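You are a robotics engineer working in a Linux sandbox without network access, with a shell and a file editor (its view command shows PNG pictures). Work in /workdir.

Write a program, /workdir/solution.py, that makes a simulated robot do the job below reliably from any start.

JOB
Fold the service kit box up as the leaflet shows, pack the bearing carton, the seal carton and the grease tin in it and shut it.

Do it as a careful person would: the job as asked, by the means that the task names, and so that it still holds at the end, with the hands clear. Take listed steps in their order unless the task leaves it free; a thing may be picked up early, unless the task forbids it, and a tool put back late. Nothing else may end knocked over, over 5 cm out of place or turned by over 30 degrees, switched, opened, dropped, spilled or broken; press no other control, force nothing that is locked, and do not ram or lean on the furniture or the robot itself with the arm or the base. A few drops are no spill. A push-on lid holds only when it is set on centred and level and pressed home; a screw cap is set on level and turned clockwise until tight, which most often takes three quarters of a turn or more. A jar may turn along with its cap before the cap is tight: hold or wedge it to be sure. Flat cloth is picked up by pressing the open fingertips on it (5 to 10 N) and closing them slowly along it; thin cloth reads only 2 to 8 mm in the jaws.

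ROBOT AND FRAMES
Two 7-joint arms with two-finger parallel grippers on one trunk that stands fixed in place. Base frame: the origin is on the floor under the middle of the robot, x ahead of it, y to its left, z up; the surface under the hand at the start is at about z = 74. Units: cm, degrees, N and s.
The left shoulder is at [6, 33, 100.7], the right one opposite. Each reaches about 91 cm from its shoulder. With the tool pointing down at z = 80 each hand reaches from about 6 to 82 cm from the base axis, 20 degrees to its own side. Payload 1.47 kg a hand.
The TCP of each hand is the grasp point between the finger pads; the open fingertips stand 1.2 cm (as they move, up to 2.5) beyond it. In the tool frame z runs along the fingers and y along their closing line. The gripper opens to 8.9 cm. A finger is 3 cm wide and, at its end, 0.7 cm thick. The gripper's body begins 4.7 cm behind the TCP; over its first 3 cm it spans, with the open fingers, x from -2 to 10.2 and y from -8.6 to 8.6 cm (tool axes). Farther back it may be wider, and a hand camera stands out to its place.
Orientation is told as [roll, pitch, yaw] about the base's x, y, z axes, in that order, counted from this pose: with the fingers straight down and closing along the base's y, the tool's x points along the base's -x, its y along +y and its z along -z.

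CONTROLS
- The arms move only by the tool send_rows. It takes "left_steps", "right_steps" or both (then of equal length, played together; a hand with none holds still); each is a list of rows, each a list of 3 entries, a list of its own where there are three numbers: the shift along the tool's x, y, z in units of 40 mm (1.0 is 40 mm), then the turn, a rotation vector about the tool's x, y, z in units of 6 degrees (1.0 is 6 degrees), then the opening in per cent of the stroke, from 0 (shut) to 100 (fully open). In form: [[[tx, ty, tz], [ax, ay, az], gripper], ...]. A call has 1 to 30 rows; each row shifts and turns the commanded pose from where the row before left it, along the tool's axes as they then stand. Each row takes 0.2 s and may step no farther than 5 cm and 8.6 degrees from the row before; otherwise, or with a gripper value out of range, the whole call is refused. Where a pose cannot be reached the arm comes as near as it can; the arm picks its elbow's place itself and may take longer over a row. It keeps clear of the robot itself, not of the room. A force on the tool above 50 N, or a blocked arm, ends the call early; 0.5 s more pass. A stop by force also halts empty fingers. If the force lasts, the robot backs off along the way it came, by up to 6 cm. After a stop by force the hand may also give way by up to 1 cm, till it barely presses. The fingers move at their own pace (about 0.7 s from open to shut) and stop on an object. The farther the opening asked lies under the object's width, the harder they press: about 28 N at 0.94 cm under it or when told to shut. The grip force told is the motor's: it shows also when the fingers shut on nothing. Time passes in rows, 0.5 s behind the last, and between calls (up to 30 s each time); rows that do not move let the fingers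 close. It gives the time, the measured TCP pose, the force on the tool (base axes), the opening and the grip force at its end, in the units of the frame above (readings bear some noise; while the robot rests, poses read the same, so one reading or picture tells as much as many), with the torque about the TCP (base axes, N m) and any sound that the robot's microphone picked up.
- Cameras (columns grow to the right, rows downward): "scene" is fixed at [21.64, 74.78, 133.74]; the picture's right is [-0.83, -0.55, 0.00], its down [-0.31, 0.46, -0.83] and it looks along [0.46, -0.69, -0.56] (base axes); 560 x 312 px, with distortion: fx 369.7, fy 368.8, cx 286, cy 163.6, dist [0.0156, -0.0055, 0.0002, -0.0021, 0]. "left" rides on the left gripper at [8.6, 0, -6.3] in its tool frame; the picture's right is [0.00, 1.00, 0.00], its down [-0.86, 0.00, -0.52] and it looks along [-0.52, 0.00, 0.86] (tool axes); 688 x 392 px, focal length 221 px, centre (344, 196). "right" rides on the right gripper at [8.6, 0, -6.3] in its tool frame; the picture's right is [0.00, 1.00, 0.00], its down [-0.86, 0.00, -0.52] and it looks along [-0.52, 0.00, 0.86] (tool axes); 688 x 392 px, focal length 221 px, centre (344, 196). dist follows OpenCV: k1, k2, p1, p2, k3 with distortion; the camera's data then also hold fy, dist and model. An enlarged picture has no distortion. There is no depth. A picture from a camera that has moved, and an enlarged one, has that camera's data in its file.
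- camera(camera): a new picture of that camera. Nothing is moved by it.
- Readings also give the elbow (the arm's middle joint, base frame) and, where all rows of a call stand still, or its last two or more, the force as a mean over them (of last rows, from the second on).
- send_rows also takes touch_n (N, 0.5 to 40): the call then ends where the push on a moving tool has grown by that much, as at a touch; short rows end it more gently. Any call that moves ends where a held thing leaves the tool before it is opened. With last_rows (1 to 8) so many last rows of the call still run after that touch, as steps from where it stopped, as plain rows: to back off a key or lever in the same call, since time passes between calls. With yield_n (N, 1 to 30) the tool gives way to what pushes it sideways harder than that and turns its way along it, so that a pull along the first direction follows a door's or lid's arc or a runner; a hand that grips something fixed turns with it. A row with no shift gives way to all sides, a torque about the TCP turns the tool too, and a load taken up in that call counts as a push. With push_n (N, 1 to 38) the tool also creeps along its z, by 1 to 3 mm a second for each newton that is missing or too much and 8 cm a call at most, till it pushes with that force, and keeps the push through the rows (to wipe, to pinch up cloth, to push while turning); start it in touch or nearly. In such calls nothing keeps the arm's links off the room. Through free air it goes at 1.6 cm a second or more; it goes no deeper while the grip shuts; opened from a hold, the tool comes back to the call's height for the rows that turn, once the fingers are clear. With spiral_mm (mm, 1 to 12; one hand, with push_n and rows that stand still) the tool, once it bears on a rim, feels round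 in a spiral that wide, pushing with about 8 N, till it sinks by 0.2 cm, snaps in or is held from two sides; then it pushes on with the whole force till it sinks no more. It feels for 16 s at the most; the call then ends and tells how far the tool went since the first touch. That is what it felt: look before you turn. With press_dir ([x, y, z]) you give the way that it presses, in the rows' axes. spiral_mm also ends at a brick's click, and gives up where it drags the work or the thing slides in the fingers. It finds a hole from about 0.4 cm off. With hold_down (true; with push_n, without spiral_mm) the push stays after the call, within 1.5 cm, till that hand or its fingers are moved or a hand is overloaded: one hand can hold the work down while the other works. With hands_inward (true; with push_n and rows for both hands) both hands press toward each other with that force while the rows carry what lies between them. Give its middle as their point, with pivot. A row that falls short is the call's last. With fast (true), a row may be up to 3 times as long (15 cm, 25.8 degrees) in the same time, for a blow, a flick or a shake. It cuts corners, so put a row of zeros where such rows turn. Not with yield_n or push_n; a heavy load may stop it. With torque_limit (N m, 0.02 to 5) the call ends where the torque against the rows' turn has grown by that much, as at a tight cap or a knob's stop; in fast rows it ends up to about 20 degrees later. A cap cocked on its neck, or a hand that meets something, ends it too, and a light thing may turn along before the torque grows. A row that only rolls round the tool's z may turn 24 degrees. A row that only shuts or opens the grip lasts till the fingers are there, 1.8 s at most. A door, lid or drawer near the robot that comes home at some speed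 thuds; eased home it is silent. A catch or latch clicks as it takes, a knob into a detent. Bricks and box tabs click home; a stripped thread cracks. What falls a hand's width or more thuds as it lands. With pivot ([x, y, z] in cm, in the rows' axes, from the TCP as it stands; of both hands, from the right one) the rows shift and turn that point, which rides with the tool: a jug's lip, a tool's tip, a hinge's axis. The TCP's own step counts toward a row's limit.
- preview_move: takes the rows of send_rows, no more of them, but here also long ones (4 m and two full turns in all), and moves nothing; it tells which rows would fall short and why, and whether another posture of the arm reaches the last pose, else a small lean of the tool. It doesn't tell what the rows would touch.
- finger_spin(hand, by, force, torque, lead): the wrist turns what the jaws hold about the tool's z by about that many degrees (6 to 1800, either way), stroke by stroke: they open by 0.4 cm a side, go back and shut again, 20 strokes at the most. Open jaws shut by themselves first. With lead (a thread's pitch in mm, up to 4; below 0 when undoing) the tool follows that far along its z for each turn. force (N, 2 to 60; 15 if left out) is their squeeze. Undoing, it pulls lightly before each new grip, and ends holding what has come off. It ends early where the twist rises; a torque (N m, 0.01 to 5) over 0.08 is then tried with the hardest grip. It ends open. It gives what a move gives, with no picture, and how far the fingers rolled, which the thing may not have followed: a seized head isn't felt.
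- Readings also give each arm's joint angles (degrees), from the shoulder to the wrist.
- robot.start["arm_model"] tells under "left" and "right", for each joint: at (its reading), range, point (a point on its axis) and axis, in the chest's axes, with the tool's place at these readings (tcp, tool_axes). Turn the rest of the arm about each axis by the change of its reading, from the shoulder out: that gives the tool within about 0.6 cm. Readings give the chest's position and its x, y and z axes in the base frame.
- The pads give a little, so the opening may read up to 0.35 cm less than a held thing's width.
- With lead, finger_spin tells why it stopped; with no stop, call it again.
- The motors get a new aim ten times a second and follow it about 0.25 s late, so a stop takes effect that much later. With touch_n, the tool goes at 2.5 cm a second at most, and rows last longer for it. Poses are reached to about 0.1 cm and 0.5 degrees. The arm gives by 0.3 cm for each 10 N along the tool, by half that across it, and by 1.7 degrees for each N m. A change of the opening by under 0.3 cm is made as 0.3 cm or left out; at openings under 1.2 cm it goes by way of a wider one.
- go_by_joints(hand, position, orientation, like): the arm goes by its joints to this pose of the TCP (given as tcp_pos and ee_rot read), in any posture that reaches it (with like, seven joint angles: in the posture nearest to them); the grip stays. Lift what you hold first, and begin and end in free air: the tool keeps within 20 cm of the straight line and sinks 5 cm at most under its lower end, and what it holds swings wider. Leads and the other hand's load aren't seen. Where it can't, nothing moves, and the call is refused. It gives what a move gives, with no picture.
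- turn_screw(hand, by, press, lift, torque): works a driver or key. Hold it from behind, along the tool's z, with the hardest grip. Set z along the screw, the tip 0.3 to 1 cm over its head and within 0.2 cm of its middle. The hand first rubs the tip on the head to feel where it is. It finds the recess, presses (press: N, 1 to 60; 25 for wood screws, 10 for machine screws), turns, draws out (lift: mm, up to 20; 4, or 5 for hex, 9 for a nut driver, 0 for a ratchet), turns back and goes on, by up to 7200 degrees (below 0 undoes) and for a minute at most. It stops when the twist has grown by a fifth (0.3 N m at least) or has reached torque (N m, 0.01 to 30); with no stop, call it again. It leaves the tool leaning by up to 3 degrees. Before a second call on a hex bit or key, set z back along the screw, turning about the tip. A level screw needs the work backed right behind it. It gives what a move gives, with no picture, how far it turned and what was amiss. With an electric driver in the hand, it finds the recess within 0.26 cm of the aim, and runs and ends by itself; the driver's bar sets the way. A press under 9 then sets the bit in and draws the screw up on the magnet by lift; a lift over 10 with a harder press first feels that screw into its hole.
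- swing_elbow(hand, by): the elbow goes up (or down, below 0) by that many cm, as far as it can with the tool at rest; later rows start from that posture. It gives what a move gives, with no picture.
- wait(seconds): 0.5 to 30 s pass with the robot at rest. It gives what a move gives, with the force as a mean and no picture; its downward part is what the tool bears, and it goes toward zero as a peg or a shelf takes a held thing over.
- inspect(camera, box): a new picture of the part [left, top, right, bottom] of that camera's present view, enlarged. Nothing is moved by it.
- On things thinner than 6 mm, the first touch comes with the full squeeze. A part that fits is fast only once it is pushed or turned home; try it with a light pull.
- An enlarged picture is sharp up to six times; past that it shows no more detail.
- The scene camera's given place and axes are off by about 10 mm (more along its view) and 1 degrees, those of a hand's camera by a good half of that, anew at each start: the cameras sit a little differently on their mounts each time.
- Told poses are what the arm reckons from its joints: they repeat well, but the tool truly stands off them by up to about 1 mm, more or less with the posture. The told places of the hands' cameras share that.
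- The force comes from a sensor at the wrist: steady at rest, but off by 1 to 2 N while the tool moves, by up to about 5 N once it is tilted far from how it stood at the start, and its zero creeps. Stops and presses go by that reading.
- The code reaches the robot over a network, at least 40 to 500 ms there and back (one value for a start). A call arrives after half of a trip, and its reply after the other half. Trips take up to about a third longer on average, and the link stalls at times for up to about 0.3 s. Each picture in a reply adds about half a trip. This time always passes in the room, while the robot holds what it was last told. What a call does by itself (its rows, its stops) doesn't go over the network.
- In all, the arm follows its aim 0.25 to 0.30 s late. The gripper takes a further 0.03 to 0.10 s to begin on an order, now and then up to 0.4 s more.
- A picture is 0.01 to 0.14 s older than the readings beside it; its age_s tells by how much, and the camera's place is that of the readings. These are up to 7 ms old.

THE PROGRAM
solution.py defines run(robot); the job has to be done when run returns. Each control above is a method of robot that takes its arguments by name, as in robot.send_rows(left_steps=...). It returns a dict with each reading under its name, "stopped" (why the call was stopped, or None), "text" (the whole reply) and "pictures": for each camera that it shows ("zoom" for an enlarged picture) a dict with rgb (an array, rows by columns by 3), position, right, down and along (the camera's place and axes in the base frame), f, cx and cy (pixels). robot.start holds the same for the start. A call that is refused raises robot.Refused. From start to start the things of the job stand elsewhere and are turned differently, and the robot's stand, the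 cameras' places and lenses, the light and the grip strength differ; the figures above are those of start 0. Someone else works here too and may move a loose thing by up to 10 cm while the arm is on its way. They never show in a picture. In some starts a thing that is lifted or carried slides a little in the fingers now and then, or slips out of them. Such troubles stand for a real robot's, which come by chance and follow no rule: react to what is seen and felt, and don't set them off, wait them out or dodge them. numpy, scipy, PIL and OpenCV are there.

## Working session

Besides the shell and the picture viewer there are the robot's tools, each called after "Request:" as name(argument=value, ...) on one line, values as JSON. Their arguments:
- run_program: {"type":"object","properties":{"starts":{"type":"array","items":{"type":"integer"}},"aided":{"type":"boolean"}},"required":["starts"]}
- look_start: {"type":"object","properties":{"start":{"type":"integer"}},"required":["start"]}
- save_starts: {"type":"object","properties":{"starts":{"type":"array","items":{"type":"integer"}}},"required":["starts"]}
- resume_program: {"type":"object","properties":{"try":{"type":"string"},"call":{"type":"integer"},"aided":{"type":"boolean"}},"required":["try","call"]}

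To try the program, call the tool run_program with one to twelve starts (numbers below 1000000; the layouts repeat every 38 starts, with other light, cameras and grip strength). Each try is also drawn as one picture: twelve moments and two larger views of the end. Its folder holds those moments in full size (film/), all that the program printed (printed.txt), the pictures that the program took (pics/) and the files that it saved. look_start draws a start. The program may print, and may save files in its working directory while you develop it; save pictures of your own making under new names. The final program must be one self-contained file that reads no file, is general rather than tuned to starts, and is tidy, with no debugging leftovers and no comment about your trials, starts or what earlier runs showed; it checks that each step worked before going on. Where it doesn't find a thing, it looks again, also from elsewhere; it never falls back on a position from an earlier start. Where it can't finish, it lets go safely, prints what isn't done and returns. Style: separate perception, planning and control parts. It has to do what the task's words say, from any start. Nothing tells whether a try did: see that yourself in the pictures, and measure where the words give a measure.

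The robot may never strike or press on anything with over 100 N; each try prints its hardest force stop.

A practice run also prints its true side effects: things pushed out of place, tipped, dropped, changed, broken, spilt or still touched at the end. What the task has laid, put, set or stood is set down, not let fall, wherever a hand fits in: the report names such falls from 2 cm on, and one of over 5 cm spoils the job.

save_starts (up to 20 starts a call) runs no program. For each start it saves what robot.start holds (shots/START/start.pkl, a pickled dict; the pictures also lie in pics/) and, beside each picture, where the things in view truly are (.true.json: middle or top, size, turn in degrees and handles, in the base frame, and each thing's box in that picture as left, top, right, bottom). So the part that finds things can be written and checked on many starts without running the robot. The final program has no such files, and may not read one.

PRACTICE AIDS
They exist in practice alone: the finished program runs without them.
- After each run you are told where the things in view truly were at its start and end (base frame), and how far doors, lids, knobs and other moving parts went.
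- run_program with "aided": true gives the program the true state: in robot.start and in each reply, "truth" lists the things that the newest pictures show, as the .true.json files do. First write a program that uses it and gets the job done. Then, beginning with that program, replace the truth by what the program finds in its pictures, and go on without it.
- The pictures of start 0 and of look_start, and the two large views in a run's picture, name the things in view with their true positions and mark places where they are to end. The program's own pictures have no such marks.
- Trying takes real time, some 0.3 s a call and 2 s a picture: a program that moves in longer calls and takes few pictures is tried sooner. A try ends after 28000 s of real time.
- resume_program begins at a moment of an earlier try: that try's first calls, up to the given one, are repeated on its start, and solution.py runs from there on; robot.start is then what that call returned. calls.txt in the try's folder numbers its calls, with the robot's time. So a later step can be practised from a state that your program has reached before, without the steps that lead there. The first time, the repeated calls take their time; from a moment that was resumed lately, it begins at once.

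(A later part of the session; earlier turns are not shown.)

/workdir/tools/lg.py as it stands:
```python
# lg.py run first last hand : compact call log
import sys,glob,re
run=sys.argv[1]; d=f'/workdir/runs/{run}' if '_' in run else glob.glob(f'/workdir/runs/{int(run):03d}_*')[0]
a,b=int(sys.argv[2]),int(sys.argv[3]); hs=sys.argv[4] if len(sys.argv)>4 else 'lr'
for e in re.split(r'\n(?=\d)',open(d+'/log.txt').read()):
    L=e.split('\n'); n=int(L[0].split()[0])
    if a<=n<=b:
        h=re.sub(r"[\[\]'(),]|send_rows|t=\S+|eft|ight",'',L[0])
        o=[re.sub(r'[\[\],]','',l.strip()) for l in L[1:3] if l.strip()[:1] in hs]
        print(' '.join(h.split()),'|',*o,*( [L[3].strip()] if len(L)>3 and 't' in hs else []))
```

Request:
run_program(starts=[80,97,100,102,103,107,109,110,111,112], aided=true)

```text
start 80: the program ran to its end; ended at 1303 s after 635 calls; force stops 1, the hardest at 50 N; side effects: none; picture: runs/087_start80/film.png
truly, at the start (base frame, cm): service kit box middle [51.9, 21.7, 74.1], turned 178.0 degrees; bearing carton middle [73.1, -5.1, 74.8], turned -107.0 degrees; service kit box inside top [51.9, 21.5, 74.3], turned 178.0 degrees; seal carton middle [71.2, -20.6, 74.8], turned -147.0 degrees; grease tin middle [73.3, 5.9, 74.9], turned -154.0 degrees; service kit box right side middle [40.9, 22.1, 74.1], turned to 0.0 degrees (shut 90.0, open 0.0); service kit box front wall middle [52.3, 31.8, 74.1], turned to -0.0 degrees (shut 90.0, open 0.0); service kit box wall top middle [52.4, 34.0, 74.1], turned to 0.0 degrees (shut 90.0, open 0.0); service kit box back wall middle [51.6, 11.6, 74.1], turned to -0.0 degrees (shut 90.0, open 0.0); service kit box right front ear middle [41.3, 32.3, 74.1], turned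 to 0.0 degrees (shut 90.0, open 0.0); service kit box left side middle [63.0, 21.3, 74.1], turned to 0.0 degrees (shut 90.0, open 0.0); service kit box inner wall middle [52.4, 36.2, 74.1], turned to 0.0 degrees (shut 90.0, open 0.0); service kit box right back ear middle [40.6, 12.1, 74.1], turned to 0.0 degrees (shut 90.0, open 0.0); service kit box left front ear middle [63.3, 31.5, 74.1], turned to 0.0 degrees (shut 90.0, open 0.0); service kit box left back ear middle [62.6, 11.3, 74.1], turned to 0.0 degrees (shut 90.0, open 0.0); service kit box lid middle [51.3, 2.1, 74.1], turned to 0.0 degrees (shut 90.0, open 0.0)
truly, at the end (base frame, cm): service kit box inside top [55.2, 6.5, 74.3], turned -176.0 degrees; service kit box wall top middle [54.6, 14.5, 77.9], turned to 93.3 degrees (shut 90.0, open 0.0); service kit box front wall middle [54.6, 14.9, 76.1], turned to 89.2 degrees (shut 90.0, open 0.0); service kit box inner wall middle [54.6, 14.2, 76.0], turned to 85.8 degrees (shut 90.0, open 0.0); service kit box lid middle [55.2, 6.0, 77.6], turned to 95.5 degrees (shut 90.0, open 0.0); service kit box left side middle [64.3, 7.3, 76.1], turned to 90.2 degrees (shut 90.0, open 0.0); service kit box right side middle [46.0, 6.1, 76.1], turned to 89.6 degrees (shut 90.0, open 0.0); service kit box back wall middle [55.7, -1.6, 76.1], turned to 86.9 degrees (shut 90.0, open 0.0); leaflet middle [96.9, 15.3, 87.3], turned -78.0 degrees
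truly, parts that move: service kit box right side turns from 90 (shut) to 0 (open) degrees: 0 at the start, 0 to 160.6 on the way, 89.6 at the end; service kit box front wall turns from 90 (shut) to 0 (open) degrees: -0 at the start, -0 to 90.7 on the way, 89.2 at the end; service kit box wall top turns from 90 (shut) to 0 (open) degrees: 0 at the start, 0 to 98.4 on the way, 93.3 at the end; service kit box back wall turns from 90 (shut) to 0 (open) degrees: -0 at the start, -0.9 to 90.7 on the way, 86.9 at the end; service kit box right front ear turns from 90 (shut) to 0 (open) degrees: 0 at the start, -78.9 to 159.7 on the way, 89.5 at the end; service kit box left side turns from 90 (shut) to 0 (open) degrees: 0 at the start, -0.1 to 160.8 on the way, 90.2 at the end; service kit box inner wall turns from 90 (shut) to 0 (open) degrees: 0 at the start, -1.4 to 109 on the way, 85.8 at the end; service kit box right back ear turns from 90 (shut) to 0 (open) degrees: 0 at the start, -78.9 to 158.1 on the way, 89.2 at the end
   STOP@427 stopped in row 20 (right hand): the force on the tool passed its limit at 50 N (the readings are from after th
The box is folded, packed and shut.
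end fS=90 nS=90 fFE=90 nFE=90 fBE=89 nBE=89 FW=89 WT=93 IW=86 BW=87 LID=96 fW=100 nW=101 FL=84 cpu 26

start 97: the program ran to its end; ended at 1336 s after 687 calls; force stops 2, the hardest at 50 N; side effects: none; picture: runs/087_start97/film.png
truly, at the start (base frame, cm): service kit box middle [61.0, -4.0, 74.1], turned 21.0 degrees; bearing carton middle [66.8, -28.3, 74.8], turned -10.0 degrees; service kit box inside top [61.0, -3.8, 74.3], turned 21.0 degrees; seal carton middle [48.4, -30.7, 74.8], turned 51.0 degrees; grease tin middle [71.2, 28.2, 74.9], turned -2.0 degrees; service kit box lid flap middle [51.0, 22.9, 74.1], turned to 0.0 degrees (shut 90.0, open 0.0); service kit box lid middle [54.1, 14.4, 74.1], turned to 0.0 degrees (shut 90.0, open 0.0); service kit box left lid wing middle [44.6, 11.1, 74.1], turned to 0.0 degrees (shut 90.0, open 0.0); service kit box right lid wing middle [63.5, 18.2, 74.1], turned to 0.0 degrees (shut 90.0, open 0.0); service kit box back wall middle [57.5, 5.4, 74.1], turned to -0.0 degrees (shut 90.0, open 0.0); service kit box left back ear middle [47.2, 1.5, 74.1], turned to 0.0 degrees (shut 90.0, open 0.0); service kit box right back ear middle [67.9, 9.2, 74.1], turned to 0.0 degrees (shut 90.0, open 0.0); service kit box left front ear middle [54.2, -17.4, 74.1], turned to 0.0 degrees (shut 90.0, open 0.0); service kit box left side middle [50.7, -7.9, 74.1], turned to 0.0 degrees (shut 90.0, open 0.0); service kit box right side middle [71.4, -0.1, 74.1], turned to 0.0 degrees (shut 90.0, open 0.0); service kit box front wall middle [64.6, -13.4, 74.1], turned to -0.0 degrees (shut 90.0, open 0.0)
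truly, at the end (base frame, cm): service kit box inside top [54.8, -4.7, 74.3], turned 1.0 degrees; service kit box wall top middle [54.9, -12.7, 77.9], turned to 93.2 degrees (shut 90.0, open 0.0); service kit box front wall middle [54.9, -13.1, 76.1], turned to 89.2 degrees (shut 90.0, open 0.0); service kit box inner wall middle [54.9, -12.3, 76.1], turned to 85.8 degrees (shut 90.0, open 0.0); service kit box lid middle [54.8, -4.2, 77.6], turned to 94.4 degrees (shut 90.0, open 0.0); service kit box left side middle [45.6, -5.0, 76.1], turned to 89.4 degrees (shut 90.0, open 0.0); service kit box right side middle [63.9, -4.8, 76.1], turned to 89.4 degrees (shut 90.0, open 0.0); service kit box back wall middle [54.7, 3.4, 76.1], turned to 88.1 degrees (shut 90.0, open 0.0)
truly, parts that move: service kit box lid flap turns from 90 (shut) to 0 (open) degrees: 0 at the start, -0.1 to 102.1 on the way, 85.3 at the end; service kit box lid turns from 90 (shut) to 0 (open) degrees: 0 at the start, -1 to 94.4 on the way, 94.4 at the end; service kit box left lid wing turns from 90 (shut) to 0 (open) degrees: 0 at the start, -0.1 to 172 on the way, 101.4 at the end; service kit box right lid wing turns from 90 (shut) to 0 (open) degrees: 0 at the start, -0.1 to 172 on the way, 100 at the end; service kit box back wall turns from 90 (shut) to 0 (open) degrees: -0 at the start, -1 to 90.7 on the way, 88.1 at the end; service kit box left back ear turns from 90 (shut) to 0 (open) degrees: 0 at the start, -78.9 to 157.1 on the way, 89.3 at the end; service kit box right back ear turns from 90 (shut) to 0 (open) degrees: 0 at the start, -78.9 to 157.7 on the way, 89.3 at the end; service kit box left front ear turns from 90 (shut) to 0 (open) degrees: 0 at the start, -78.9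 to 157.9 on the way, 89.5 at the end
   STOP@381 stopped in row 3 (left hand): the force on the tool passed its limit at 50 N (the readings are from after the 
locking the front wall: the front wall jammed
   STOP@487 stopped in row 20 (left hand): the force on the tool passed its limit at 50 N (the readings are from after the
The box is folded, packed and shut.
end fS=89 nS=89 fFE=90 nFE=90 fBE=89 nBE=89 FW=89 WT=93 IW=86 BW=88 LID=94 fW=100 nW=101 FL=85 cpu 28

start 100: the program ran to its end; ended at 1091 s after 618 calls; force stops 1, the hardest at 50 N; side effects: none; picture: runs/087_start100/film.png
truly, at the start (base frame, cm): service kit box middle [39.8, -5.8, 74.1], turned -7.0 degrees; bearing carton middle [62.2, -32.0, 74.8], turned -97.0 degrees; service kit box inside top [39.8, -5.6, 74.3], turned -7.0 degrees; seal carton middle [45.8, -33.8, 74.8], turned -4.0 degrees; grease tin middle [32.7, 29.0, 74.9], turned 69.0 degrees; leaflet middle [67.7, -0.5, 87.3], turned -100.0 degrees; service kit box right lid wing middle [52.2, 12.8, 74.1], turned to 0.0 degrees (shut 90.0, open 0.0); service kit box right back ear middle [51.9, 2.9, 74.1], turned to 0.0 degrees (shut 90.0, open 0.0); service kit box lid middle [42.1, 13.7, 74.1], turned to 0.0 degrees (shut 90.0, open 0.0); service kit box back wall middle [41.0, 4.2, 74.1], turned to -0.0 degrees (shut 90.0, open 0.0); service kit box lid flap middle [43.2, 22.8, 74.1], turned to 0.0 degrees (shut 90.0, open 0.0); service kit box right side middle [50.8, -7.1, 74.1], turned to 0.0 degrees (shut 90.0, open 0.0); service kit box inner wall middle [38.1, -20.2, 74.1], turned to 0.0 degrees (shut 90.0, open 0.0); service kit box wall top middle [38.3, -18.0, 74.1], turned to 0.0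 degrees (shut 90.0, open 0.0); service kit box left lid wing middle [32.1, 15.2, 74.1], turned to 0.0 degrees (shut 90.0, open 0.0); service kit box front wall middle [38.6, -15.8, 74.1], turned to -0.0 degrees (shut 90.0, open 0.0)
truly, at the end (base frame, cm): service kit box inside top [35.3, -4.7, 74.3], turned 1.0 degrees; service kit box wall top middle [35.4, -12.7, 77.9], turned to 93.7 degrees (shut 90.0, open 0.0); service kit box front wall middle [35.4, -13.1, 76.1], turned to 89.2 degrees (shut 90.0, open 0.0); service kit box inner wall middle [35.4, -12.3, 76.0], turned to 85.2 degrees (shut 90.0, open 0.0); service kit box lid middle [35.3, -4.2, 77.6], turned to 95.5 degrees (shut 90.0, open 0.0); service kit box right side middle [44.5, -4.7, 76.1], turned to 89.6 degrees (shut 90.0, open 0.0); service kit box left side middle [26.2, -5.0, 76.1], turned to 89.6 degrees (shut 90.0, open 0.0); service kit box back wall middle [35.2, 3.4, 76.1], turned to 86.9 degrees (shut 90.0, open 0.0); leaflet middle [67.7, -0.5, 87.3], turned -100.0 degrees
truly, parts that move: service kit box right lid wing turns from 90 (shut) to 0 (open) degrees: 0 at the start, -0.1 to 172 on the way, 100.8 at the end; service kit box right back ear turns from 90 (shut) to 0 (open) degrees: 0 at the start, -78.9 to 157.2 on the way, 89.2 at the end; service kit box lid turns from 90 (shut) to 0 (open) degrees: 0 at the start, -1 to 95.5 on the way, 95.5 at the end; service kit box back wall turns from 90 (shut) to 0 (open) degrees: -0 at the start, -1 to 90.7 on the way, 86.9 at the end; service kit box lid flap turns from 90 (shut) to 0 (open) degrees: 0 at the start, -0.1 to 102.5 on the way, 83.8 at the end; service kit box right side turns from 90 (shut) to 0 (open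) degrees: 0 at the start, 0 to 160.9 on the way, 89.6 at the end; service kit box inner wall turns from 90 (shut) to 0 (open) degrees: 0 at the start, -1.2 to 109.1 on the way, 85.2 at the end; service kit box wall top turns from 90 (shut) to 0 (open) degrees: 0 at the start, 0 to 97.8 on the way, 93.7 at the end
  look@107 BAD (73, 37) [-0.03  0.12  0.26] fS=18/43
   STOP@402 stopped in row 19 (left hand): the force on the tool passed its limit at 50 N (the readings are from after the
The box is folded, packed and shut.
end fS=90 nS=90 fFE=90 nFE=90 fBE=89 nBE=89 FW=89 WT=94 IW=85 BW=87 LID=96 fW=101 nW=100 FL=84 cpu 26

start 102: the program ran to its end; ended at 1300 s after 688 calls; force stops 0; side effects: none; picture: runs/087_start102/film.png
truly, at the start (base frame, cm): service kit box middle [45.7, -14.3, 74.1], turned 24.0 degrees; bearing carton middle [67.5, -28.7, 74.8], turned -10.0 degrees; service kit box inside top [45.6, -14.1, 74.3], turned 24.0 degrees; seal carton middle [43.3, -44.4, 74.8], turned 75.0 degrees; grease tin middle [65.1, -10.9, 74.9], turned -49.0 degrees; service kit box lid middle [37.9, 3.7, 74.1], turned to -0.0 degrees (shut 90.0, open 0.0); service kit box right lid wing middle [47.0, 8.0, 74.1], turned to 0.0 degrees (shut 90.0, open 0.0); service kit box lid flap middle [34.2, 12.0, 74.1], turned to 0.0 degrees (shut 90.0, open 0.0); service kit box back wall middle [41.7, -5.1, 74.1], turned to -0.0 degrees (shut 90.0, open 0.0); service kit box left lid wing middle [28.5, -0.1, 74.1], turned to 0.0 degrees (shut 90.0, open 0.0); service kit box right back ear middle [51.8, -0.7, 74.1], turned to 0.0 degrees (shut 90.0, open 0.0); service kit box left back ear middle [31.6, -9.5, 74.1], turned to 0.0 degrees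 (shut 90.0, open 0.0); service kit box right side middle [55.9, -9.9, 74.1], turned to 0.0 degrees (shut 90.0, open 0.0); service kit box left front ear middle [39.7, -28.0, 74.1], turned to 0.0 degrees (shut 90.0, open 0.0); service kit box left side middle [35.6, -18.7, 74.1], turned to 0.0 degrees (shut 90.0, open 0.0); service kit box inner wall middle [51.5, -27.6, 74.1], turned to 0.0 degrees (shut 90.0, open 0.0)
truly, at the end (base frame, cm): service kit box inside top [52.6, -5.3, 74.3], turned 2.0 degrees; service kit box wall top middle [52.8, -13.3, 77.9], turned to 92.1 degrees (shut 90.0, open 0.0); service kit box front wall middle [52.8, -13.6, 76.1], turned to 89.2 degrees (shut 90.0, open 0.0); service kit box inner wall middle [52.8, -12.9, 76.1], turned to 86.9 degrees (shut 90.0, open 0.0); service kit box lid flap middle [52.8, -12.5, 75.8], turned to 87.0 degrees (shut 90.0, open 0.0); service kit box lid middle [52.6, -4.9, 77.6], turned to 93.0 degrees (shut 90.0, open 0.0); service kit box left lid wing middle [44.2, -5.3, 76.2], turned to 101.3 degrees (shut 90.0, open 0.0); service kit box left side middle [43.4, -5.7, 76.1], turned to 89.2 degrees (shut 90.0, open 0.0); service kit box right side middle [61.8, -5.2, 76.1], turned to 89.2 degrees (shut 90.0, open 0.0); service kit box back wall middle [52.4, 2.7, 76.1], turned to 89.5 degrees (shut 90.0, open 0.0); leaflet middle [81.4, 1.2, 87.3], turned -90.0 degrees
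truly, parts that move: service kit box lid turns from 90 (shut) to 0 (open) degrees: -0 at the start, -1.1 to 93 on the way, 93 at the end; service kit box right lid wing turns from 90 (shut) to 0 (open) degrees: 0 at the start, -0.1 to 172 on the way, 101.3 at the end; service kit box lid flap turns from 90 (shut) to 0 (open) degrees: 0 at the start, -0.1 to 100.3 on the way, 87 at the end; service kit box back wall turns from 90 (shut) to 0 (open) degrees: -0 at the start, -1.8 to 90.7 on the way, 89.5 at the end; service kit box left lid wing turns from 90 (shut) to 0 (open) degrees: 0 at the start, -0.1 to 172 on the way, 101.3 at the end; service kit box right back ear turns from 90 (shut) to 0 (open) degrees: 0 at the start, -78.9 to 156.9 on the way, 89.4 at the end; service kit box left back ear turns from 90 (shut) to 0 (open) degrees: 0 at the start, -78.9 to 156.7 on the way, 89.4 at the end; service kit box right side turns from 90 (shut) to 0 (open) degrees: 0 at the start, 0 to 160.7 on the way, 89.2 at the end
  look@160 BAD (93, 46) [-0.07  0.28  0.19] fS=17/43
  look@259 BAD (219, 89) [-0.02  0.21  0.24]
The box is folded, packed and shut.
end fS=89 nS=89 fFE=90 nFE=90 fBE=89 nBE=89 FW=89 WT=92 IW=87 BW=90 LID=93 fW=101 nW=101 FL=87 cpu 30

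start 103: the program ran to its end; ended at 1125 s after 604 calls; force stops 0; side effects: none; picture: runs/087_start103/film.png
truly, at the start (base frame, cm): service kit box middle [43.4, -8.2, 74.1], turned -8.0 degrees; bearing carton middle [65.7, -27.3, 74.8], turned -150.0 degrees; service kit box inside top [43.4, -8.0, 74.3], turned -8.0 degrees; seal carton middle [44.9, -35.2, 74.8], turned 96.0 degrees; grease tin middle [63.5, 18.6, 74.9], turned 60.0 degrees; service kit box left lid wing middle [36.2, 12.9, 74.1], turned to 0.0 degrees (shut 90.0, open 0.0); service kit box left back ear middle [33.9, 3.3, 74.1], turned to 0.0 degrees (shut 90.0, open 0.0); service kit box inner wall middle [41.3, -22.6, 74.1], turned to 0.0 degrees (shut 90.0, open 0.0); service kit box lid middle [46.2, 11.2, 74.1], turned to 0.0 degrees (shut 90.0, open 0.0); service kit box back wall middle [44.8, 1.8, 74.1], turned to -0.0 degrees (shut 90.0, open 0.0); service kit box wall top middle [41.6, -20.4, 74.1], turned to 0.0 degrees (shut 90.0, open 0.0); service kit box front wall middle [41.9, -18.2, 74.1], turned to -0.0 degrees (shut 90.0, open 0.0); service kit box left front ear middle [31.0, -16.7, 74.1], turned to 0.0 degrees (shut 90.0, open 0.0); service kit box lid flap middle [47.5, 20.2, 74.1], turned to 0.0 degrees (shut 90.0, open 0.0); service kit box left side middle [32.4, -6.6, 74.1], turned to 0.0 degrees (shut 90.0, open 0.0); service kit box right front ear middle [52.8, -19.8, 74.1], turned to 0.0 degrees (shut 90.0, open 0.0)
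truly, at the end (base frame, cm): service kit box inside top [49.2, -5.6, 74.3], turned -1.0 degrees; service kit box wall top middle [49.2, -13.7, 77.9], turned to 93.6 degrees (shut 90.0, open 0.0); service kit box front wall middle [49.1, -14.0, 76.1], turned to 89.2 degrees (shut 90.0, open 0.0); service kit box inner wall middle [49.2, -13.3, 76.0], turned to 85.7 degrees (shut 90.0, open 0.0); service kit box lid middle [49.2, -5.1, 77.6], turned to 94.7 degrees (shut 90.0, open 0.0); service kit box left side middle [40.1, -5.7, 76.1], turned to 89.4 degrees (shut 90.0, open 0.0); service kit box right side middle [58.4, -5.9, 76.1], turned to 89.4 degrees (shut 90.0, open 0.0); service kit box back wall middle [49.3, 2.4, 76.1], turned to 87.7 degrees (shut 90.0, open 0.0); leaflet middle [83.7, 5.6, 87.3], turned -75.0 degrees
truly, parts that move: service kit box left lid wing turns from 90 (shut) to 0 (open) degrees: 0 at the start, 0 to 172 on the way, 100.7 at the end; service kit box left back ear turns from 90 (shut) to 0 (open) degrees: 0 at the start, -78.9 to 157.3 on the way, 89.3 at the end; service kit box inner wall turns from 90 (shut) to 0 (open) degrees: 0 at the start, -1.4 to 108.3 on the way, 85.7 at the end; service kit box lid turns from 90 (shut) to 0 (open) degrees: 0 at the start, -1 to 94.7 on the way, 94.7 at the end; service kit box back wall turns from 90 (shut) to 0 (open) degrees: -0 at the start, -2.3 to 90.7 on the way, 87.7 at the end; service kit box wall top turns from 90 (shut) to 0 (open) degrees: 0 at the start, 0 to 98.4 on the way, 93.6 at the end; service kit box front wall turns from 90 (shut) to 0 (open) degrees: -0 at the start, -0 to 90.8 on the way, 89.2 at the end; service kit box left front ear turns from 90 (shut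) to 0 (open) degrees: 0 at the start, -78.9 to 158.1 on the way, 89.5 at the end
The box is folded, packed and shut.
end fS=89 nS=89 fFE=90 nFE=90 fBE=89 nBE=89 FW=89 WT=94 IW=86 BW=88 LID=95 fW=100 nW=101 FL=84 cpu 24

start 107: the program ran to its end; ended at 1123 s after 620 calls; force stops 0; side effects: none; picture: runs/087_start107/film.png
truly, at the start (base frame, cm): service kit box middle [53.5, -0.6, 74.1], turned 23.0 degrees; bearing carton middle [50.7, -29.6, 74.8], turned 51.0 degrees; service kit box inside top [53.4, -0.4, 74.3], turned 23.0 degrees; seal carton middle [63.8, -23.7, 74.8], turned -129.0 degrees; grease tin middle [46.4, 35.7, 74.9], turned 31.0 degrees; service kit box inner wall middle [59.0, -14.0, 74.1], turned to 0.0 degrees (shut 90.0, open 0.0); service kit box left front ear middle [47.2, -14.2, 74.1], turned to 0.0 degrees (shut 90.0, open 0.0); service kit box wall top middle [58.2, -11.9, 74.1], turned to 0.0 degrees (shut 90.0, open 0.0); service kit box lid middle [46.0, 17.6, 74.1], turned to 0.0 degrees (shut 90.0, open 0.0); service kit box front wall middle [57.3, -9.9, 74.1], turned to -0.0 degrees (shut 90.0, open 0.0); service kit box left lid wing middle [36.5, 14.0, 74.1], turned to 0.0 degrees (shut 90.0, open 0.0); service kit box back wall middle [49.6, 8.8, 74.1], turned to -0.0 degrees (shut 90.0, open 0.0); service kit box lid flap middle [42.5, 26.0, 74.1], turned to 0.0 degrees (shut 90.0, open 0.0); service kit box left back ear middle [39.5, 4.5, 74.1], turned to 0.0 degrees (shut 90.0, open 0.0); service kit box right lid wing middle [55.2, 21.7, 74.1], turned to 0.0 degrees (shut 90.0, open 0.0); service kit box right back ear middle [59.9, 12.9, 74.1], turned to 0.0 degrees (shut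 90.0, open 0.0)
truly, at the end (base frame, cm): service kit box inside top [51.1, -5.0, 74.3], turned 2.0 degrees; service kit box wall top middle [51.4, -13.1, 77.9], turned to 91.2 degrees (shut 90.0, open 0.0); service kit box front wall middle [51.4, -13.4, 76.1], turned to 89.2 degrees (shut 90.0, open 0.0); service kit box inner wall middle [51.4, -12.7, 76.1], turned to 87.8 degrees (shut 90.0, open 0.0); service kit box lid middle [51.1, -4.7, 77.6], turned to 92.9 degrees (shut 90.0, open 0.0); service kit box left lid wing middle [42.7, -5.2, 76.2], turned to 100.7 degrees (shut 90.0, open 0.0); service kit box left side middle [41.9, -5.5, 76.1], turned to 89.2 degrees (shut 90.0, open 0.0); service kit box right side middle [60.3, -4.9, 76.1], turned to 89.2 degrees (shut 90.0, open 0.0); service kit box back wall middle [50.8, 2.9, 76.1], turned to 89.6 degrees (shut 90.0, open 0.0); leaflet middle [82.6, 2.6, 87.3], turned -82.0 degrees
truly, parts that move: service kit box inner wall turns from 90 (shut) to 0 (open) degrees: 0 at the start, -1.4 to 108.5 on the way, 87.8 at the end; service kit box left front ear turns from 90 (shut) to 0 (open) degrees: 0 at the start, -78.9 to 158.7 on the way, 89.5 at the end; service kit box wall top turns from 90 (shut) to 0 (open) degrees: 0 at the start, 0 to 98.5 on the way, 91.2 at the end; service kit box lid turns from 90 (shut) to 0 (open) degrees: 0 at the start, -1 to 92.9 on the way, 92.9 at the end; service kit box front wall turns from 90 (shut) to 0 (open) degrees: -0 at the start, -0 to 90.7 on the way, 89.2 at the end; service kit box left lid wing turns from 90 (shut) to 0 (open) degrees: 0 at the start, 0 to 172 on the way, 100.7 at the end; service kit box back wall turns from 90 (shut) to 0 (open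) degrees: -0 at the start, -2.2 to 90.7 on the way, 89.6 at the end; service kit box lid flap turns from 90 (shut) to 0 (open) degrees: 0 at the start, -0.1 to 101.8 on the way, 87.2 at the end
The box is folded, packed and shut.
end fS=89 nS=89 fFE=90 nFE=90 fBE=90 nBE=90 FW=89 WT=91 IW=88 BW=90 LID=93 fW=100 nW=101 FL=87 cpu 25

start 109: the program ran to its end; ended at 1267 s after 578 calls; force stops 0; side effects: none; picture: runs/087_start109/film.png
truly, at the start (base frame, cm): service kit box middle [53.3, -4.4, 74.1], turned -7.0 degrees; bearing carton middle [48.9, -34.0, 74.8], turned 114.0 degrees; service kit box inside top [53.3, -4.3, 74.3], turned -7.0 degrees; seal carton middle [58.8, -47.4, 74.8], turned 176.0 degrees; grease tin middle [73.7, 26.6, 74.9], turned 94.0 degrees; service kit box left back ear middle [43.5, 6.8, 74.1], turned to 0.0 degrees (shut 90.0, open 0.0); service kit box left lid wing middle [45.5, 16.5, 74.1], turned to 0.0 degrees (shut 90.0, open 0.0); service kit box back wall middle [54.4, 5.6, 74.1], turned to -0.0 degrees (shut 90.0, open 0.0); service kit box left side middle [42.3, -3.1, 74.1], turned to 0.0 degrees (shut 90.0, open 0.0); service kit box lid middle [55.6, 15.0, 74.1], turned to 0.0 degrees (shut 90.0, open 0.0); service kit box lid flap middle [56.6, 24.1, 74.1], turned to 0.0 degrees (shut 90.0, open 0.0); service kit box right back ear middle [65.4, 4.2, 74.1], turned to 0.0 degrees (shut 90.0, open 0.0); service kit box right lid wing middle [65.6, 14.1, 74.1], turned to 0.0 degrees (shut 90.0, open 0.0); service kit box left front ear middle [41.1, -13.2, 74.1], turned to 0.0 degrees (shut 90.0, open 0.0); service kit box right side middle [64.2, -5.7, 74.1], turned to 0.0 degrees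 (shut 90.0, open 0.0); service kit box front wall middle [52.1, -14.4, 74.1], turned to -0.0 degrees (shut 90.0, open 0.0)
truly, at the end (base frame, cm): service kit box inside top [53.2, -5.6, 74.3], turned -2.0 degrees; service kit box wall top middle [52.8, -13.7, 77.9], turned to 93.7 degrees (shut 90.0, open 0.0); service kit box front wall middle [52.8, -14.0, 76.1], turned to 89.2 degrees (shut 90.0, open 0.0); service kit box inner wall middle [52.9, -13.3, 76.0], turned to 85.2 degrees (shut 90.0, open 0.0); service kit box lid middle [53.2, -5.1, 77.6], turned to 95.5 degrees (shut 90.0, open 0.0); service kit box right side middle [62.3, -6.2, 76.1], turned to 89.6 degrees (shut 90.0, open 0.0); service kit box left side middle [44.0, -5.4, 76.1], turned to 89.7 degrees (shut 90.0, open 0.0); service kit box back wall middle [53.5, 2.4, 76.1], turned to 86.9 degrees (shut 90.0, open 0.0); leaflet middle [90.1, -3.4, 87.3], turned -72.0 degrees
truly, parts that move: service kit box left back ear turns from 90 (shut) to 0 (open) degrees: 0 at the start, -78.9 to 158.1 on the way, 89.2 at the end; service kit box left lid wing turns from 90 (shut) to 0 (open) degrees: 0 at the start, -0.1 to 172 on the way, 101.8 at the end; service kit box back wall turns from 90 (shut) to 0 (open) degrees: -0 at the start, -2.2 to 90.7 on the way, 86.9 at the end; service kit box left side turns from 90 (shut) to 0 (open) degrees: 0 at the start, 0 to 160.8 on the way, 89.7 at the end; service kit box lid turns from 90 (shut) to 0 (open) degrees: 0 at the start, -0.9 to 95.5 on the way, 95.5 at the end; service kit box lid flap turns from 90 (shut) to 0 (open) degrees: 0 at the start, -0.1 to 101 on the way, 83.8 at the end; service kit box right back ear turns from 90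 (shut) to 0 (open) degrees: 0 at the start, -78.9 to 158 on the way, 89.2 at the end; service kit box right lid wing turns from 90 (shut) to 0 (open) degrees: 0 at the start, -0.1 to 172 on the way, 100.6 at the end
The box is folded, packed and shut.
end fS=90 nS=90 fFE=90 nFE=90 fBE=89 nBE=89 FW=89 WT=94 IW=85 BW=87 LID=96 fW=101 nW=102 FL=84 cpu 22

start 110: the program ran to its end; ended at 1307 s after 657 calls; force stops 1, the hardest at 50 N; side effects: none; picture: runs/087_start110/film.png
truly, at the start (base frame, cm): service kit box middle [56.6, -7.5, 74.1], turned 150.0 degrees; bearing carton middle [68.3, -30.0, 74.8], turned -168.0 degrees; service kit box inside top [56.6, -7.6, 74.3], turned 150.0 degrees; seal carton middle [53.5, -46.6, 74.8], turned -6.0 degrees; grease tin middle [52.7, 31.8, 74.9], turned 48.0 degrees; service kit box right front ear middle [52.1, 6.8, 74.1], turned to 0.0 degrees (shut 90.0, open 0.0); service kit box right side middle [47.0, -2.0, 74.1], turned to 0.0 degrees (shut 90.0, open 0.0); service kit box lid flap middle [42.4, -32.4, 74.1], turned to 0.0 degrees (shut 90.0, open 0.0); service kit box lid middle [46.9, -24.5, 74.1], turned to 0.0 degrees (shut 90.0, open 0.0); service kit box left lid wing middle [55.6, -29.8, 74.1], turned to 0.0 degrees (shut 90.0, open 0.0); service kit box front wall middle [61.6, 1.3, 74.1], turned to -0.0 degrees (shut 90.0, open 0.0); service kit box right lid wing middle [38.0, -19.7, 74.1], turned to 0.0 degrees (shut 90.0, open 0.0); service kit box wall top middle [62.7, 3.2, 74.1], turned to 0.0 degrees (shut 90.0, open 0.0); service kit box inner wall middle [63.8, 5.1, 74.1], turned to 0.0 degrees (shut 90.0, open 0.0); service kit box right back ear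 middle [42.1, -10.7, 74.1], turned to 0.0 degrees (shut 90.0, open 0.0); service kit box back wall middle [51.6, -16.2, 74.1], turned to -0.0 degrees (shut 90.0, open 0.0)
truly, at the end (base frame, cm): service kit box inside top [53.2, 4.4, 74.3], turned 176.0 degrees; service kit box wall top middle [53.8, 12.4, 77.9], turned to 93.8 degrees (shut 90.0, open 0.0); service kit box front wall middle [53.8, 12.7, 76.1], turned to 89.2 degrees (shut 90.0, open 0.0); service kit box inner wall middle [53.7, 12.0, 76.0], turned to 85.1 degrees (shut 90.0, open 0.0); service kit box lid middle [53.2, 3.9, 77.6], turned to 95.5 degrees (shut 90.0, open 0.0); service kit box right side middle [44.1, 5.2, 76.1], turned to 89.5 degrees (shut 90.0, open 0.0); service kit box left side middle [62.3, 3.9, 76.1], turned to 90.0 degrees (shut 90.0, open 0.0); service kit box back wall middle [52.6, -3.7, 76.1], turned to 86.9 degrees (shut 90.0, open 0.0); leaflet middle [89.9, -14.6, 87.3], turned -81.0 degrees
truly, parts that move: service kit box right front ear turns from 90 (shut) to 0 (open) degrees: 0 at the start, -78.9 to 158.1 on the way, 89.5 at the end; service kit box right side turns from 90 (shut) to 0 (open) degrees: 0 at the start, 0 to 160.7 on the way, 89.5 at the end; service kit box lid flap turns from 90 (shut) to 0 (open) degrees: 0 at the start, -0.1 to 101.1 on the way, 83.8 at the end; service kit box lid turns from 90 (shut) to 0 (open) degrees: 0 at the start, -1.1 to 95.5 on the way, 95.5 at the end; service kit box left lid wing turns from 90 (shut) to 0 (open) degrees: 0 at the start, -0.1 to 172 on the way, 99.9 at the end; service kit box front wall turns from 90 (shut) to 0 (open) degrees: -0 at the start, -0 to 90.7 on the way, 89.2 at the end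; service kit box right lid wing turns from 90 (shut) to 0 (open) degrees: 0 at the start, -0.1 to 172 on the way, 101.1 at the end; service kit box wall top turns from 90 (shut) to 0 (open) degrees: 0 at the start, 0 to 98.2 on the way, 93.8 at the end
   STOP@443 stopped in row 20 (right hand): the force on the tool passed its limit at 50 N (the readings are from after th
The box is folded, packed and shut.
end fS=90 nS=90 fFE=90 nFE=90 fBE=89 nBE=89 FW=89 WT=94 IW=85 BW=87 LID=96 fW=100 nW=101 FL=84 cpu 26

start 111: the program ran to its end; ended at 1212 s after 634 calls; force stops 0; side effects: none; picture: runs/087_start111/film.png
truly, at the start (base frame, cm): service kit box middle [46.0, -16.8, 74.1], turned -20.0 degrees; bearing carton middle [40.4, -48.1, 74.8], turned -133.0 degrees; service kit box inside top [46.1, -16.6, 74.3], turned -20.0 degrees; seal carton middle [69.6, -39.8, 74.8], turned 127.0 degrees; grease tin middle [58.6, 29.9, 74.9], turned -141.0 degrees; service kit box left lid wing middle [43.1, 5.4, 74.1], turned to 0.0 degrees (shut 90.0, open 0.0); service kit box lid middle [52.6, 1.7, 74.1], turned to 0.0 degrees (shut 90.0, open 0.0); service kit box left back ear middle [39.0, -3.7, 74.1], turned to 0.0 degrees (shut 90.0, open 0.0); service kit box lid flap middle [55.6, 10.3, 74.1], turned to 0.0 degrees (shut 90.0, open 0.0); service kit box back wall middle [49.4, -7.3, 74.1], turned to -0.0 degrees (shut 90.0, open 0.0); service kit box right lid wing middle [62.2, -1.4, 74.1], turned to 0.0 degrees (shut 90.0, open 0.0); service kit box left side middle [35.6, -13.1, 74.1], turned to 0.0 degrees (shut 90.0, open 0.0); service kit box right back ear middle [59.8, -11.0, 74.1], turned to 0.0 degrees (shut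 90.0, open 0.0); service kit box inner wall middle [41.2, -30.5, 74.1], turned to 0.0 degrees (shut 90.0, open 0.0); service kit box wall top middle [41.9, -28.4, 74.1], turned to 0.0 degrees (shut 90.0, open 0.0); service kit box front wall middle [42.7, -26.3, 74.1], turned to -0.0 degrees (shut 90.0, open 0.0)
truly, at the end (base frame, cm): service kit box inside top [52.0, -5.6, 74.3], turned 0.0 degrees; service kit box wall top middle [52.1, -13.6, 77.9], turned to 93.2 degrees (shut 90.0, open 0.0); service kit box front wall middle [52.1, -13.9, 76.1], turned to 89.2 degrees (shut 90.0, open 0.0); service kit box inner wall middle [52.1, -13.2, 76.0], turned to 86.0 degrees (shut 90.0, open 0.0); service kit box lid middle [52.0, -5.1, 77.6], turned to 94.8 degrees (shut 90.0, open 0.0); service kit box left side middle [42.8, -5.8, 76.1], turned to 89.5 degrees (shut 90.0, open 0.0); service kit box left lid wing middle [43.6, -5.4, 76.2], turned to 100.9 degrees (shut 90.0, open 0.0); service kit box right side middle [61.2, -5.7, 76.1], turned to 89.4 degrees (shut 90.0, open 0.0); service kit box back wall middle [52.0, 2.5, 76.1], turned to 87.6 degrees (shut 90.0, open 0.0); leaflet middle [84.5, -8.1, 87.3], turned -94.0 degrees
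truly, parts that move: service kit box left lid wing turns from 90 (shut) to 0 (open) degrees: 0 at the start, -0.1 to 172 on the way, 100.9 at the end; service kit box lid turns from 90 (shut) to 0 (open) degrees: 0 at the start, -1.1 to 94.8 on the way, 94.8 at the end; service kit box left back ear turns from 90 (shut) to 0 (open) degrees: 0 at the start, -78.9 to 159.5 on the way, 89.3 at the end; service kit box lid flap turns from 90 (shut) to 0 (open) degrees: 0 at the start, -0.1 to 102.6 on the way, 84.4 at the end; service kit box back wall turns from 90 (shut) to 0 (open) degrees: -0 at the start, -2.2 to 90.7 on the way, 87.6 at the end; service kit box right lid wing turns from 90 (shut) to 0 (open) degrees: 0 at the start, 0 to 172 on the way, 99.8 at the end; service kit box left side turns from 90 (shut) to 0 (open) degrees: 0 at the start, -0.1 to 160.7 on the way, 89.5 at the end; service kit box right back ear turns from 90 (shut) to 0 (open) degrees: 0 at the start, -78.9 to 157.3 on the way, 89.3 at the end
The box is folded, packed and shut.
end fS=89 nS=90 fFE=90 nFE=90 fBE=89 nBE=89 FW=89 WT=93 IW=86 BW=88 LID=95 fW=100 nW=101 FL=84 cpu 24

start 112: the program ran to its end; ended at 1176 s after 636 calls; force stops 1, the hardest at 50 N; side effects: none; picture: runs/087_start112/film.png
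truly, at the start (base frame, cm): service kit box middle [48.4, -15.3, 74.1], turned 23.0 degrees; bearing carton middle [66.0, -46.1, 74.8], turned -168.0 degrees; service kit box inside top [48.3, -15.1, 74.3], turned 23.0 degrees; seal carton middle [45.8, -46.4, 74.8], turned 79.0 degrees; grease tin middle [39.0, 19.1, 74.9], turned -136.0 degrees; service kit box right lid wing middle [49.9, 7.0, 74.1], turned to 0.0 degrees (shut 90.0, open 0.0); service kit box lid middle [40.7, 2.8, 74.1], turned to 0.0 degrees (shut 90.0, open 0.0); service kit box lid flap middle [37.1, 11.1, 74.1], turned to 0.0 degrees (shut 90.0, open 0.0); service kit box left front ear middle [42.2, -29.0, 74.1], turned to 0.0 degrees (shut 90.0, open 0.0); service kit box right back ear middle [54.6, -1.8, 74.1], turned to 0.0 degrees (shut 90.0, open 0.0); service kit box back wall middle [44.4, -6.0, 74.1], turned to -0.0 degrees (shut 90.0, open 0.0); service kit box inner wall middle [54.1, -28.7, 74.1], turned to 0.0 degrees (shut 90.0, open 0.0); service kit box left lid wing middle [31.2, -1.0, 74.1], turned to 0.0 degrees (shut 90.0, open 0.0); service kit box wall top middle [53.2, -26.6, 74.1], turned to 0.0 degrees (shut 90.0, open 0.0); service kit box front wall middle [52.3, -24.6, 74.1], turned to -0.0 degrees (shut 90.0, open 0.0); service kit box left back ear middle [34.3, -10.4, 74.1], turned to 0.0 degrees (shut 90.0, open 0.0)
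truly, at the end (base frame, cm): service kit box inside top [53.3, -4.7, 74.3], turned 1.0 degrees; service kit box wall top middle [53.4, -12.8, 77.9], turned to 92.9 degrees (shut 90.0, open 0.0); service kit box front wall middle [53.4, -13.1, 76.1], turned to 89.2 degrees (shut 90.0, open 0.0); service kit box inner wall middle [53.4, -12.4, 76.1], turned to 86.0 degrees (shut 90.0, open 0.0); service kit box lid middle [53.3, -4.3, 77.6], turned to 94.8 degrees (shut 90.0, open 0.0); service kit box left side middle [44.1, -5.0, 76.1], turned to 89.6 degrees (shut 90.0, open 0.0); service kit box right side middle [62.4, -4.8, 76.1], turned to 89.4 degrees (shut 90.0, open 0.0); service kit box back wall middle [53.2, 3.3, 76.1], turned to 87.7 degrees (shut 90.0, open 0.0); leaflet middle [85.1, -8.9, 87.3], turned -96.0 degrees
truly, parts that move: service kit box right lid wing turns from 90 (shut) to 0 (open) degrees: 0 at the start, -0.1 to 172 on the way, 99.8 at the end; service kit box lid turns from 90 (shut) to 0 (open) degrees: 0 at the start, -1 to 94.8 on the way, 94.8 at the end; service kit box lid flap turns from 90 (shut) to 0 (open) degrees: 0 at the start, -0.1 to 104.1 on the way, 84.8 at the end; service kit box left front ear turns from 90 (shut) to 0 (open) degrees: 0 at the start, -78.9 to 158.7 on the way, 89.5 at the end; service kit box right back ear turns from 90 (shut) to 0 (open) degrees: 0 at the start, -78.9 to 158.1 on the way, 89.3 at the end; service kit box back wall turns from 90 (shut) to 0 (open) degrees: -0 at the start, -1 to 90.7 on the way, 87.7 at the end; service kit box inner wall turns from 90 (shut) to 0 (open) degrees: 0 at the start, -1.5 to 108.7 on the way, 86 at the end; service kit box left lid wing turns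 from 90 (shut) to 0 (open) degrees: 0 at the start, -0.1 to 172 on the way, 100.7 at the end
  look@121 BAD (83, 43) [ 0.03  0.16 -0.32] fS=20/42
  look@313 BAD (93, 38) [-0.1   0.21  0.26] FW=22/42
  look@322 BAD (76, 32) [-0.2   0.22 -0.02] fS=85/89 FW=42/38 WT=0/37
   STOP@427 stopped in row 18 (left hand): the force on the tool passed its limit at 50 N (the readings are from after the
The box is folded, packed and shut.
end fS=89 nS=90 fFE=90 nFE=90 fBE=89 nBE=89 FW=89 WT=93 IW=86 BW=88 LID=95 fW=100 nW=101 FL=85 cpu 24
```

```bash
cd /workdir && for d in runs/087_* runs/075_*; do grep -A4 -B1 "tip_over.* FL " $d/dev.txt | grep -E "tip_over|STOP|FL=" | tr '\n' ' ' | sed -E 's/stopped in//; s/: the force[^t]*tool passed[^(]*\(the readings are from after th?e?//; s/ +/ /g' | cut -c1-200; echo " <- $(basename $d)"; done; python tools/lg.py 087_start80 424 430 lrt;  python tools/lg.py 087_start100 400 404 lrt
```

```text
 STOP@402 row 19 (left hand): the force on the tool passed its limit at 50 N (the readings are from after the tip_over@405 FL 43 | FL=14 look@413 (387, 19) [-0.03 0.14 0.16] FL=15/14 
 <- 087_start100
tip_over@473 FL 43 | FL=20 look@481 (401, 43) [0.06 0.26 0.1 ] FL=25/20 
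 <- 087_start102
tip_over@410 FL 43 | FL=18 look@418 (411, 11) [-0.09 0.19 0.14] FL=20/18 
 <- 087_start103
tip_over@426 FL 43 | FL=19 look@434 (376, 10) [-0.08 0.13 0.03] FL=18/19 
 <- 087_start107
tip_over@381 FL 43 | FL=17 look@389 (397, 20) [-0.02 0.12 -0.04] FL=18/17 
 <- 087_start109
 STOP@443 row 20 (right hand): the force on the tool passed its limit at 50 N (the readings are from after th tip_over@446 FL 43 | FL=16 look@454 (404, 7) [-0.03 -0.14 -0.08] FL=18/16 
 <- 087_start110
tip_over@438 FL 43 | FL=18 look@446 (380, 17) [-0.09 0.2 0.38] FL=19/18 
 <- 087_start111
 STOP@427 row 18 (left hand): the force on the tool passed its limit at 50 N (the readings are from after the tip_over@430 FL 43 | FL=14 look@438 (382, 36) [ 0.04 0.19 -0.25] FL=8/14 
 <- 087_start112
 STOP@427 row 20 (right hand): the force on the tool passed its limit at 50 N (the readings are from after th tip_over@430 FL 43 | FL=16 look@438 (369, 11) [ 0.01 -0.1 -0.02] FL=16/16 
 <- 087_start80
 STOP@487 row 20 (left hand): the force on the tool passed its limit at 50 N (the readings are from after the tip_over@490 FL 43 | FL=17 look@498 (413, 7) [-0.14 0.25 -0.06] FL=20/17 
 <- 087_start97
 <- 075_start113
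tip_over@414 FL 43 | FL=17 look@422 (396, 14) [-0.03 0.17 0.1 ] FL=18/17 
 <- 075_start84
tip_over@431 FL 43 | FL=16 look@439 (308, 11) [ 0.01 -0.28 -0.22] FL=17/16 
 <- 075_start86
tip_over@413 FL 43 | FL=18 look@421 (369, 10) [-0.1 0.1 -0.08] FL=17/18 
 <- 075_start87
tip_over@381 FL 43 | FL=17 look@389 (409, 13) [ 0. 0.13 -0.17] FL=17/17 
 <- 075_start88
 <- 075_start89
 STOP@411 row 3 (right hand): the force on the tool passed its limit at 50 N (the readings are from after the tip_over@414 FL 43 | FL=18 look@422 (425, 14) [ 0.02 -0.19 -0.22] FL=19/18 
 <- 075_start90
 STOP@467 row 17 (right hand): the force on the tool passed its limit at 50 N (the readings are from after th tip_over@470 FL 43 | FL=12 look@478 (357, 9) [-0.12 0.01 0.41] FL=11/12 
 <- 075_start92
tip_over@436 FL 43 | FL=18 look@444 (390, 12) [-0.07 0.09 0.04] FL=18/18 
 <- 075_start93
tip_over@455 FL 43 | FL=18 look@463 (390, 24) [ 0.04 -0.08 -0.05] FL=19/18 
 <- 075_start94
tip_over@472 FL 43 | FL=19 look@480 (384, 24) [0.07 0.05 0.1 ] FL=22/19 
 <- 075_start95
 STOP@416 row 13 (left hand): the force on the tool passed its limit at 50 N (the readings are from after the tip_over@419 FL 43 | FL=7 look@427 (355, 17) [ 0.04 0.16 -0.03] FL=9/7 STOP@481 stopped in
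 <- 075_start96
424 go_by_joints l 0 | l p=45.65 6.59 84.02 r=0.0 -20.1 -86.3 F=0.5 -1.5 0.9 w=4.0 j=2 8 28 135 27 30 100 r p=56.6 -23.24 76.59 r=-19.5 0.3 -176.6 F=1.7 0.8 23.1 w=0.0 j=-18 29 24 119 15 34 -12 [54.9   6.62  3.31] fS=90 nS=90 fFE=90 nFE=90 fBE=85 nBE=82 FW=89 WT=92 IW=87 fW=13 nW=14
425 l 7 | l p=45.67 6.66 78.27 r=0.0 -20.2 -86.4 F=0.5 -1.0 0.5 w=4.0 j=3 18 27 136 28 20 96 r p=56.6 -23.24 76.59 r=-19.5 0.3 -176.7 F=1.3 0.5 23.5 w=0.0 j=-18 29 24 119 15 34 -12 [54.9   6.62  3.31] fS=90 nS=90 fFE=90 nFE=90 fBE=85 nBE=82 FW=89 WT=92 IW=87 fW=13 nW=14
426 l 6 | l p=45.74 6.66 78.28 r=0.0 -20.2 -86.5 F=1.9 -2.0 0.8 w=0.28 j=3 18 27 136 28 20 96 r p=56.6 -23.24 76.59 r=-19.5 0.3 -176.6 F=1.3 0.5 23.4 w=0.0 j=-18 29 24 119 15 35 -12 [54.9   6.62  3.31] fS=90 nS=90 fFE=90 nFE=90 fBE=85 nBE=82 FW=89 WT=92 IW=87 fW=13 nW=14
427 l 20 stopped in row 20 r hand: the force on the tool passed its limit | l p=46.35 -2.07 95.43 r=0.1 20.7 -86.2 F=0.3 0.9 1.2 w=0.28 j=34 27 17 82 -20 89 148 r p=56.63 -23.16 76.85 r=-19.7 0.4 -176.6 F=-1.9 -1.9 5.0 w=0.0 j=-18 29 24 119 15 35 -12 [55.31  0.74  3.58] fS=90 nS=90 fFE=90 nFE=90 fBE=85 nBE=82 FW=89 WT=92 IW=87 LID=2 fW=13 nW=14 FL=24
428 r 10 | l p=46.27 -2.27 95.35 r=0.1 20.2 -86.4 F=0.7 -0.3 0.6 w=0.28 j=34 27 17 83 -20 88 148 r p=56.57 -23.16 86.08 r=-19.7 0.0 -176.4 F=0.3 0.1 -0.5 w=0.0 j=-19 18 25 117 17 48 -10 [55.23  0.49  3.43] fS=90 nS=90 fFE=90 nFE=90 fBE=85 nBE=82 FW=89 WT=92 IW=87 LID=2 fW=13 nW=14 FL=17
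429 l 19 | l p=45.71 6.36 78.27 r=0.0 -20.2 -86.4 F=0.6 -1.3 0.8 w=0.28 j=5 17 26 136 29 20 96 r p=56.6 -23.17 86.06 r=-19.7 0.0 -176.4 F=0.3 0.2 -0.3 w=0.0 j=-19 18 25 117 17 48 -10 [54.82  6.34  4.  ] fS=90 nS=90 fFE=90 nFE=90 fBE=85 nBE=82 FW=89 WT=92 IW=87 fW=13 nW=14 FL=16
430 l 11 | l p=45.67 6.45 85.19 r=-0.1 -20.2 -86.8 F=0.7 -1.4 0.7 w=3.96 j=5 6 25 134 28 32 99 r p=56.6 -23.17 86.06 r=-19.7 0.0 -176.4 F=0.3 0.0 -0.2 w=0.0 j=-19 18 25 116 17 48 -10 [54.82  6.34  4.  ] fS=90 nS=90 fFE=90 nFE=90 fBE=85 nBE=82 FW=89 WT=92 IW=87 fW=13 nW=14 FL=16
400 r 7 | l p=33.76 24.96 76.68 r=19.5 -6.4 178.3 F=-0.9 -0.8 24.7 w=0.0 j=12 -3 -5 160 38 33 -27 r p=26.13 -5.77 78.25 r=-0.1 -20.0 90.9 F=-0.1 0.3 -0.1 w=4.05 j=49 -5 7 162 64 13 85 [35.26 -5.06  0.33] fS=90 nS=90 fFE=90 nFE=90 fBE=83 nBE=83 FW=89 WT=92 IW=87 fW=13 nW=13
401 r 6 | l p=33.76 24.96 76.68 r=19.5 -6.4 178.3 F=-0.8 -0.8 24.6 w=0.0 j=12 -3 -5 160 38 33 -27 r p=26.11 -5.78 78.34 r=-0.1 -19.9 90.7 F=0.5 1.0 0.0 w=0.31 j=49 -5 8 162 63 13 85 [35.26 -5.06  0.33] fS=90 nS=90 fFE=90 nFE=90 fBE=83 nBE=83 FW=89 WT=92 IW=87 fW=13 nW=13
402 r 20 stopped in row 19 l hand: the force on the tool passed its limit | l p=33.8 24.81 76.85 r=19.8 -6.1 178.1 F=-1.5 0.5 5.3 w=0.0 j=12 -4 -5 160 38 33 -28 r p=25.99 1.36 94.02 r=0.2 17.2 90.0 F=-1.5 -4.3 2.5 w=0.31 j=36 0 28 120 -8 76 157 [35.11 -0.58 -0.23] fS=90 nS=90 fFE=90 nFE=90 fBE=83 nBE=82 FW=89 WT=92 IW=87 LID=3 fW=13 nW=13 FL=23
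403 l 10 | l p=33.72 24.89 86.33 r=19.2 -6.8 178.4 F=-0.5 -0.4 0.3 w=0.0 j=8 -22 -4 158 23 53 -12 r p=25.98 1.51 94.08 r=0.2 16.6 90.2 F=-0.5 -0.8 -0.2 w=0.27 j=36 0 28 120 -7 75 157 [35.11 -0.37  0.08] fS=90 nS=90 fFE=90 nFE=90 fBE=83 nBE=82 FW=89 WT=92 IW=87 LID=2 fW=13 nW=13 FL=15
404 r 17 | l p=33.75 24.89 86.28 r=19.2 -6.9 178.4 F=-0.5 -0.5 0.3 w=0.0 j=8 -22 -4 157 23 53 -12 r p=26.17 -5.49 78.29 r=-0.2 -20.3 90.9 F=-0.6 0.8 2.3 w=0.31 j=52 -4 5 162 65 13 84 [35.3  -4.68 -0.21] fS=90 nS=90 fFE=90 nFE=90 fBE=83 nBE=82 FW=89 WT=92 IW=87 fW=13 nW=13 FL=14
```

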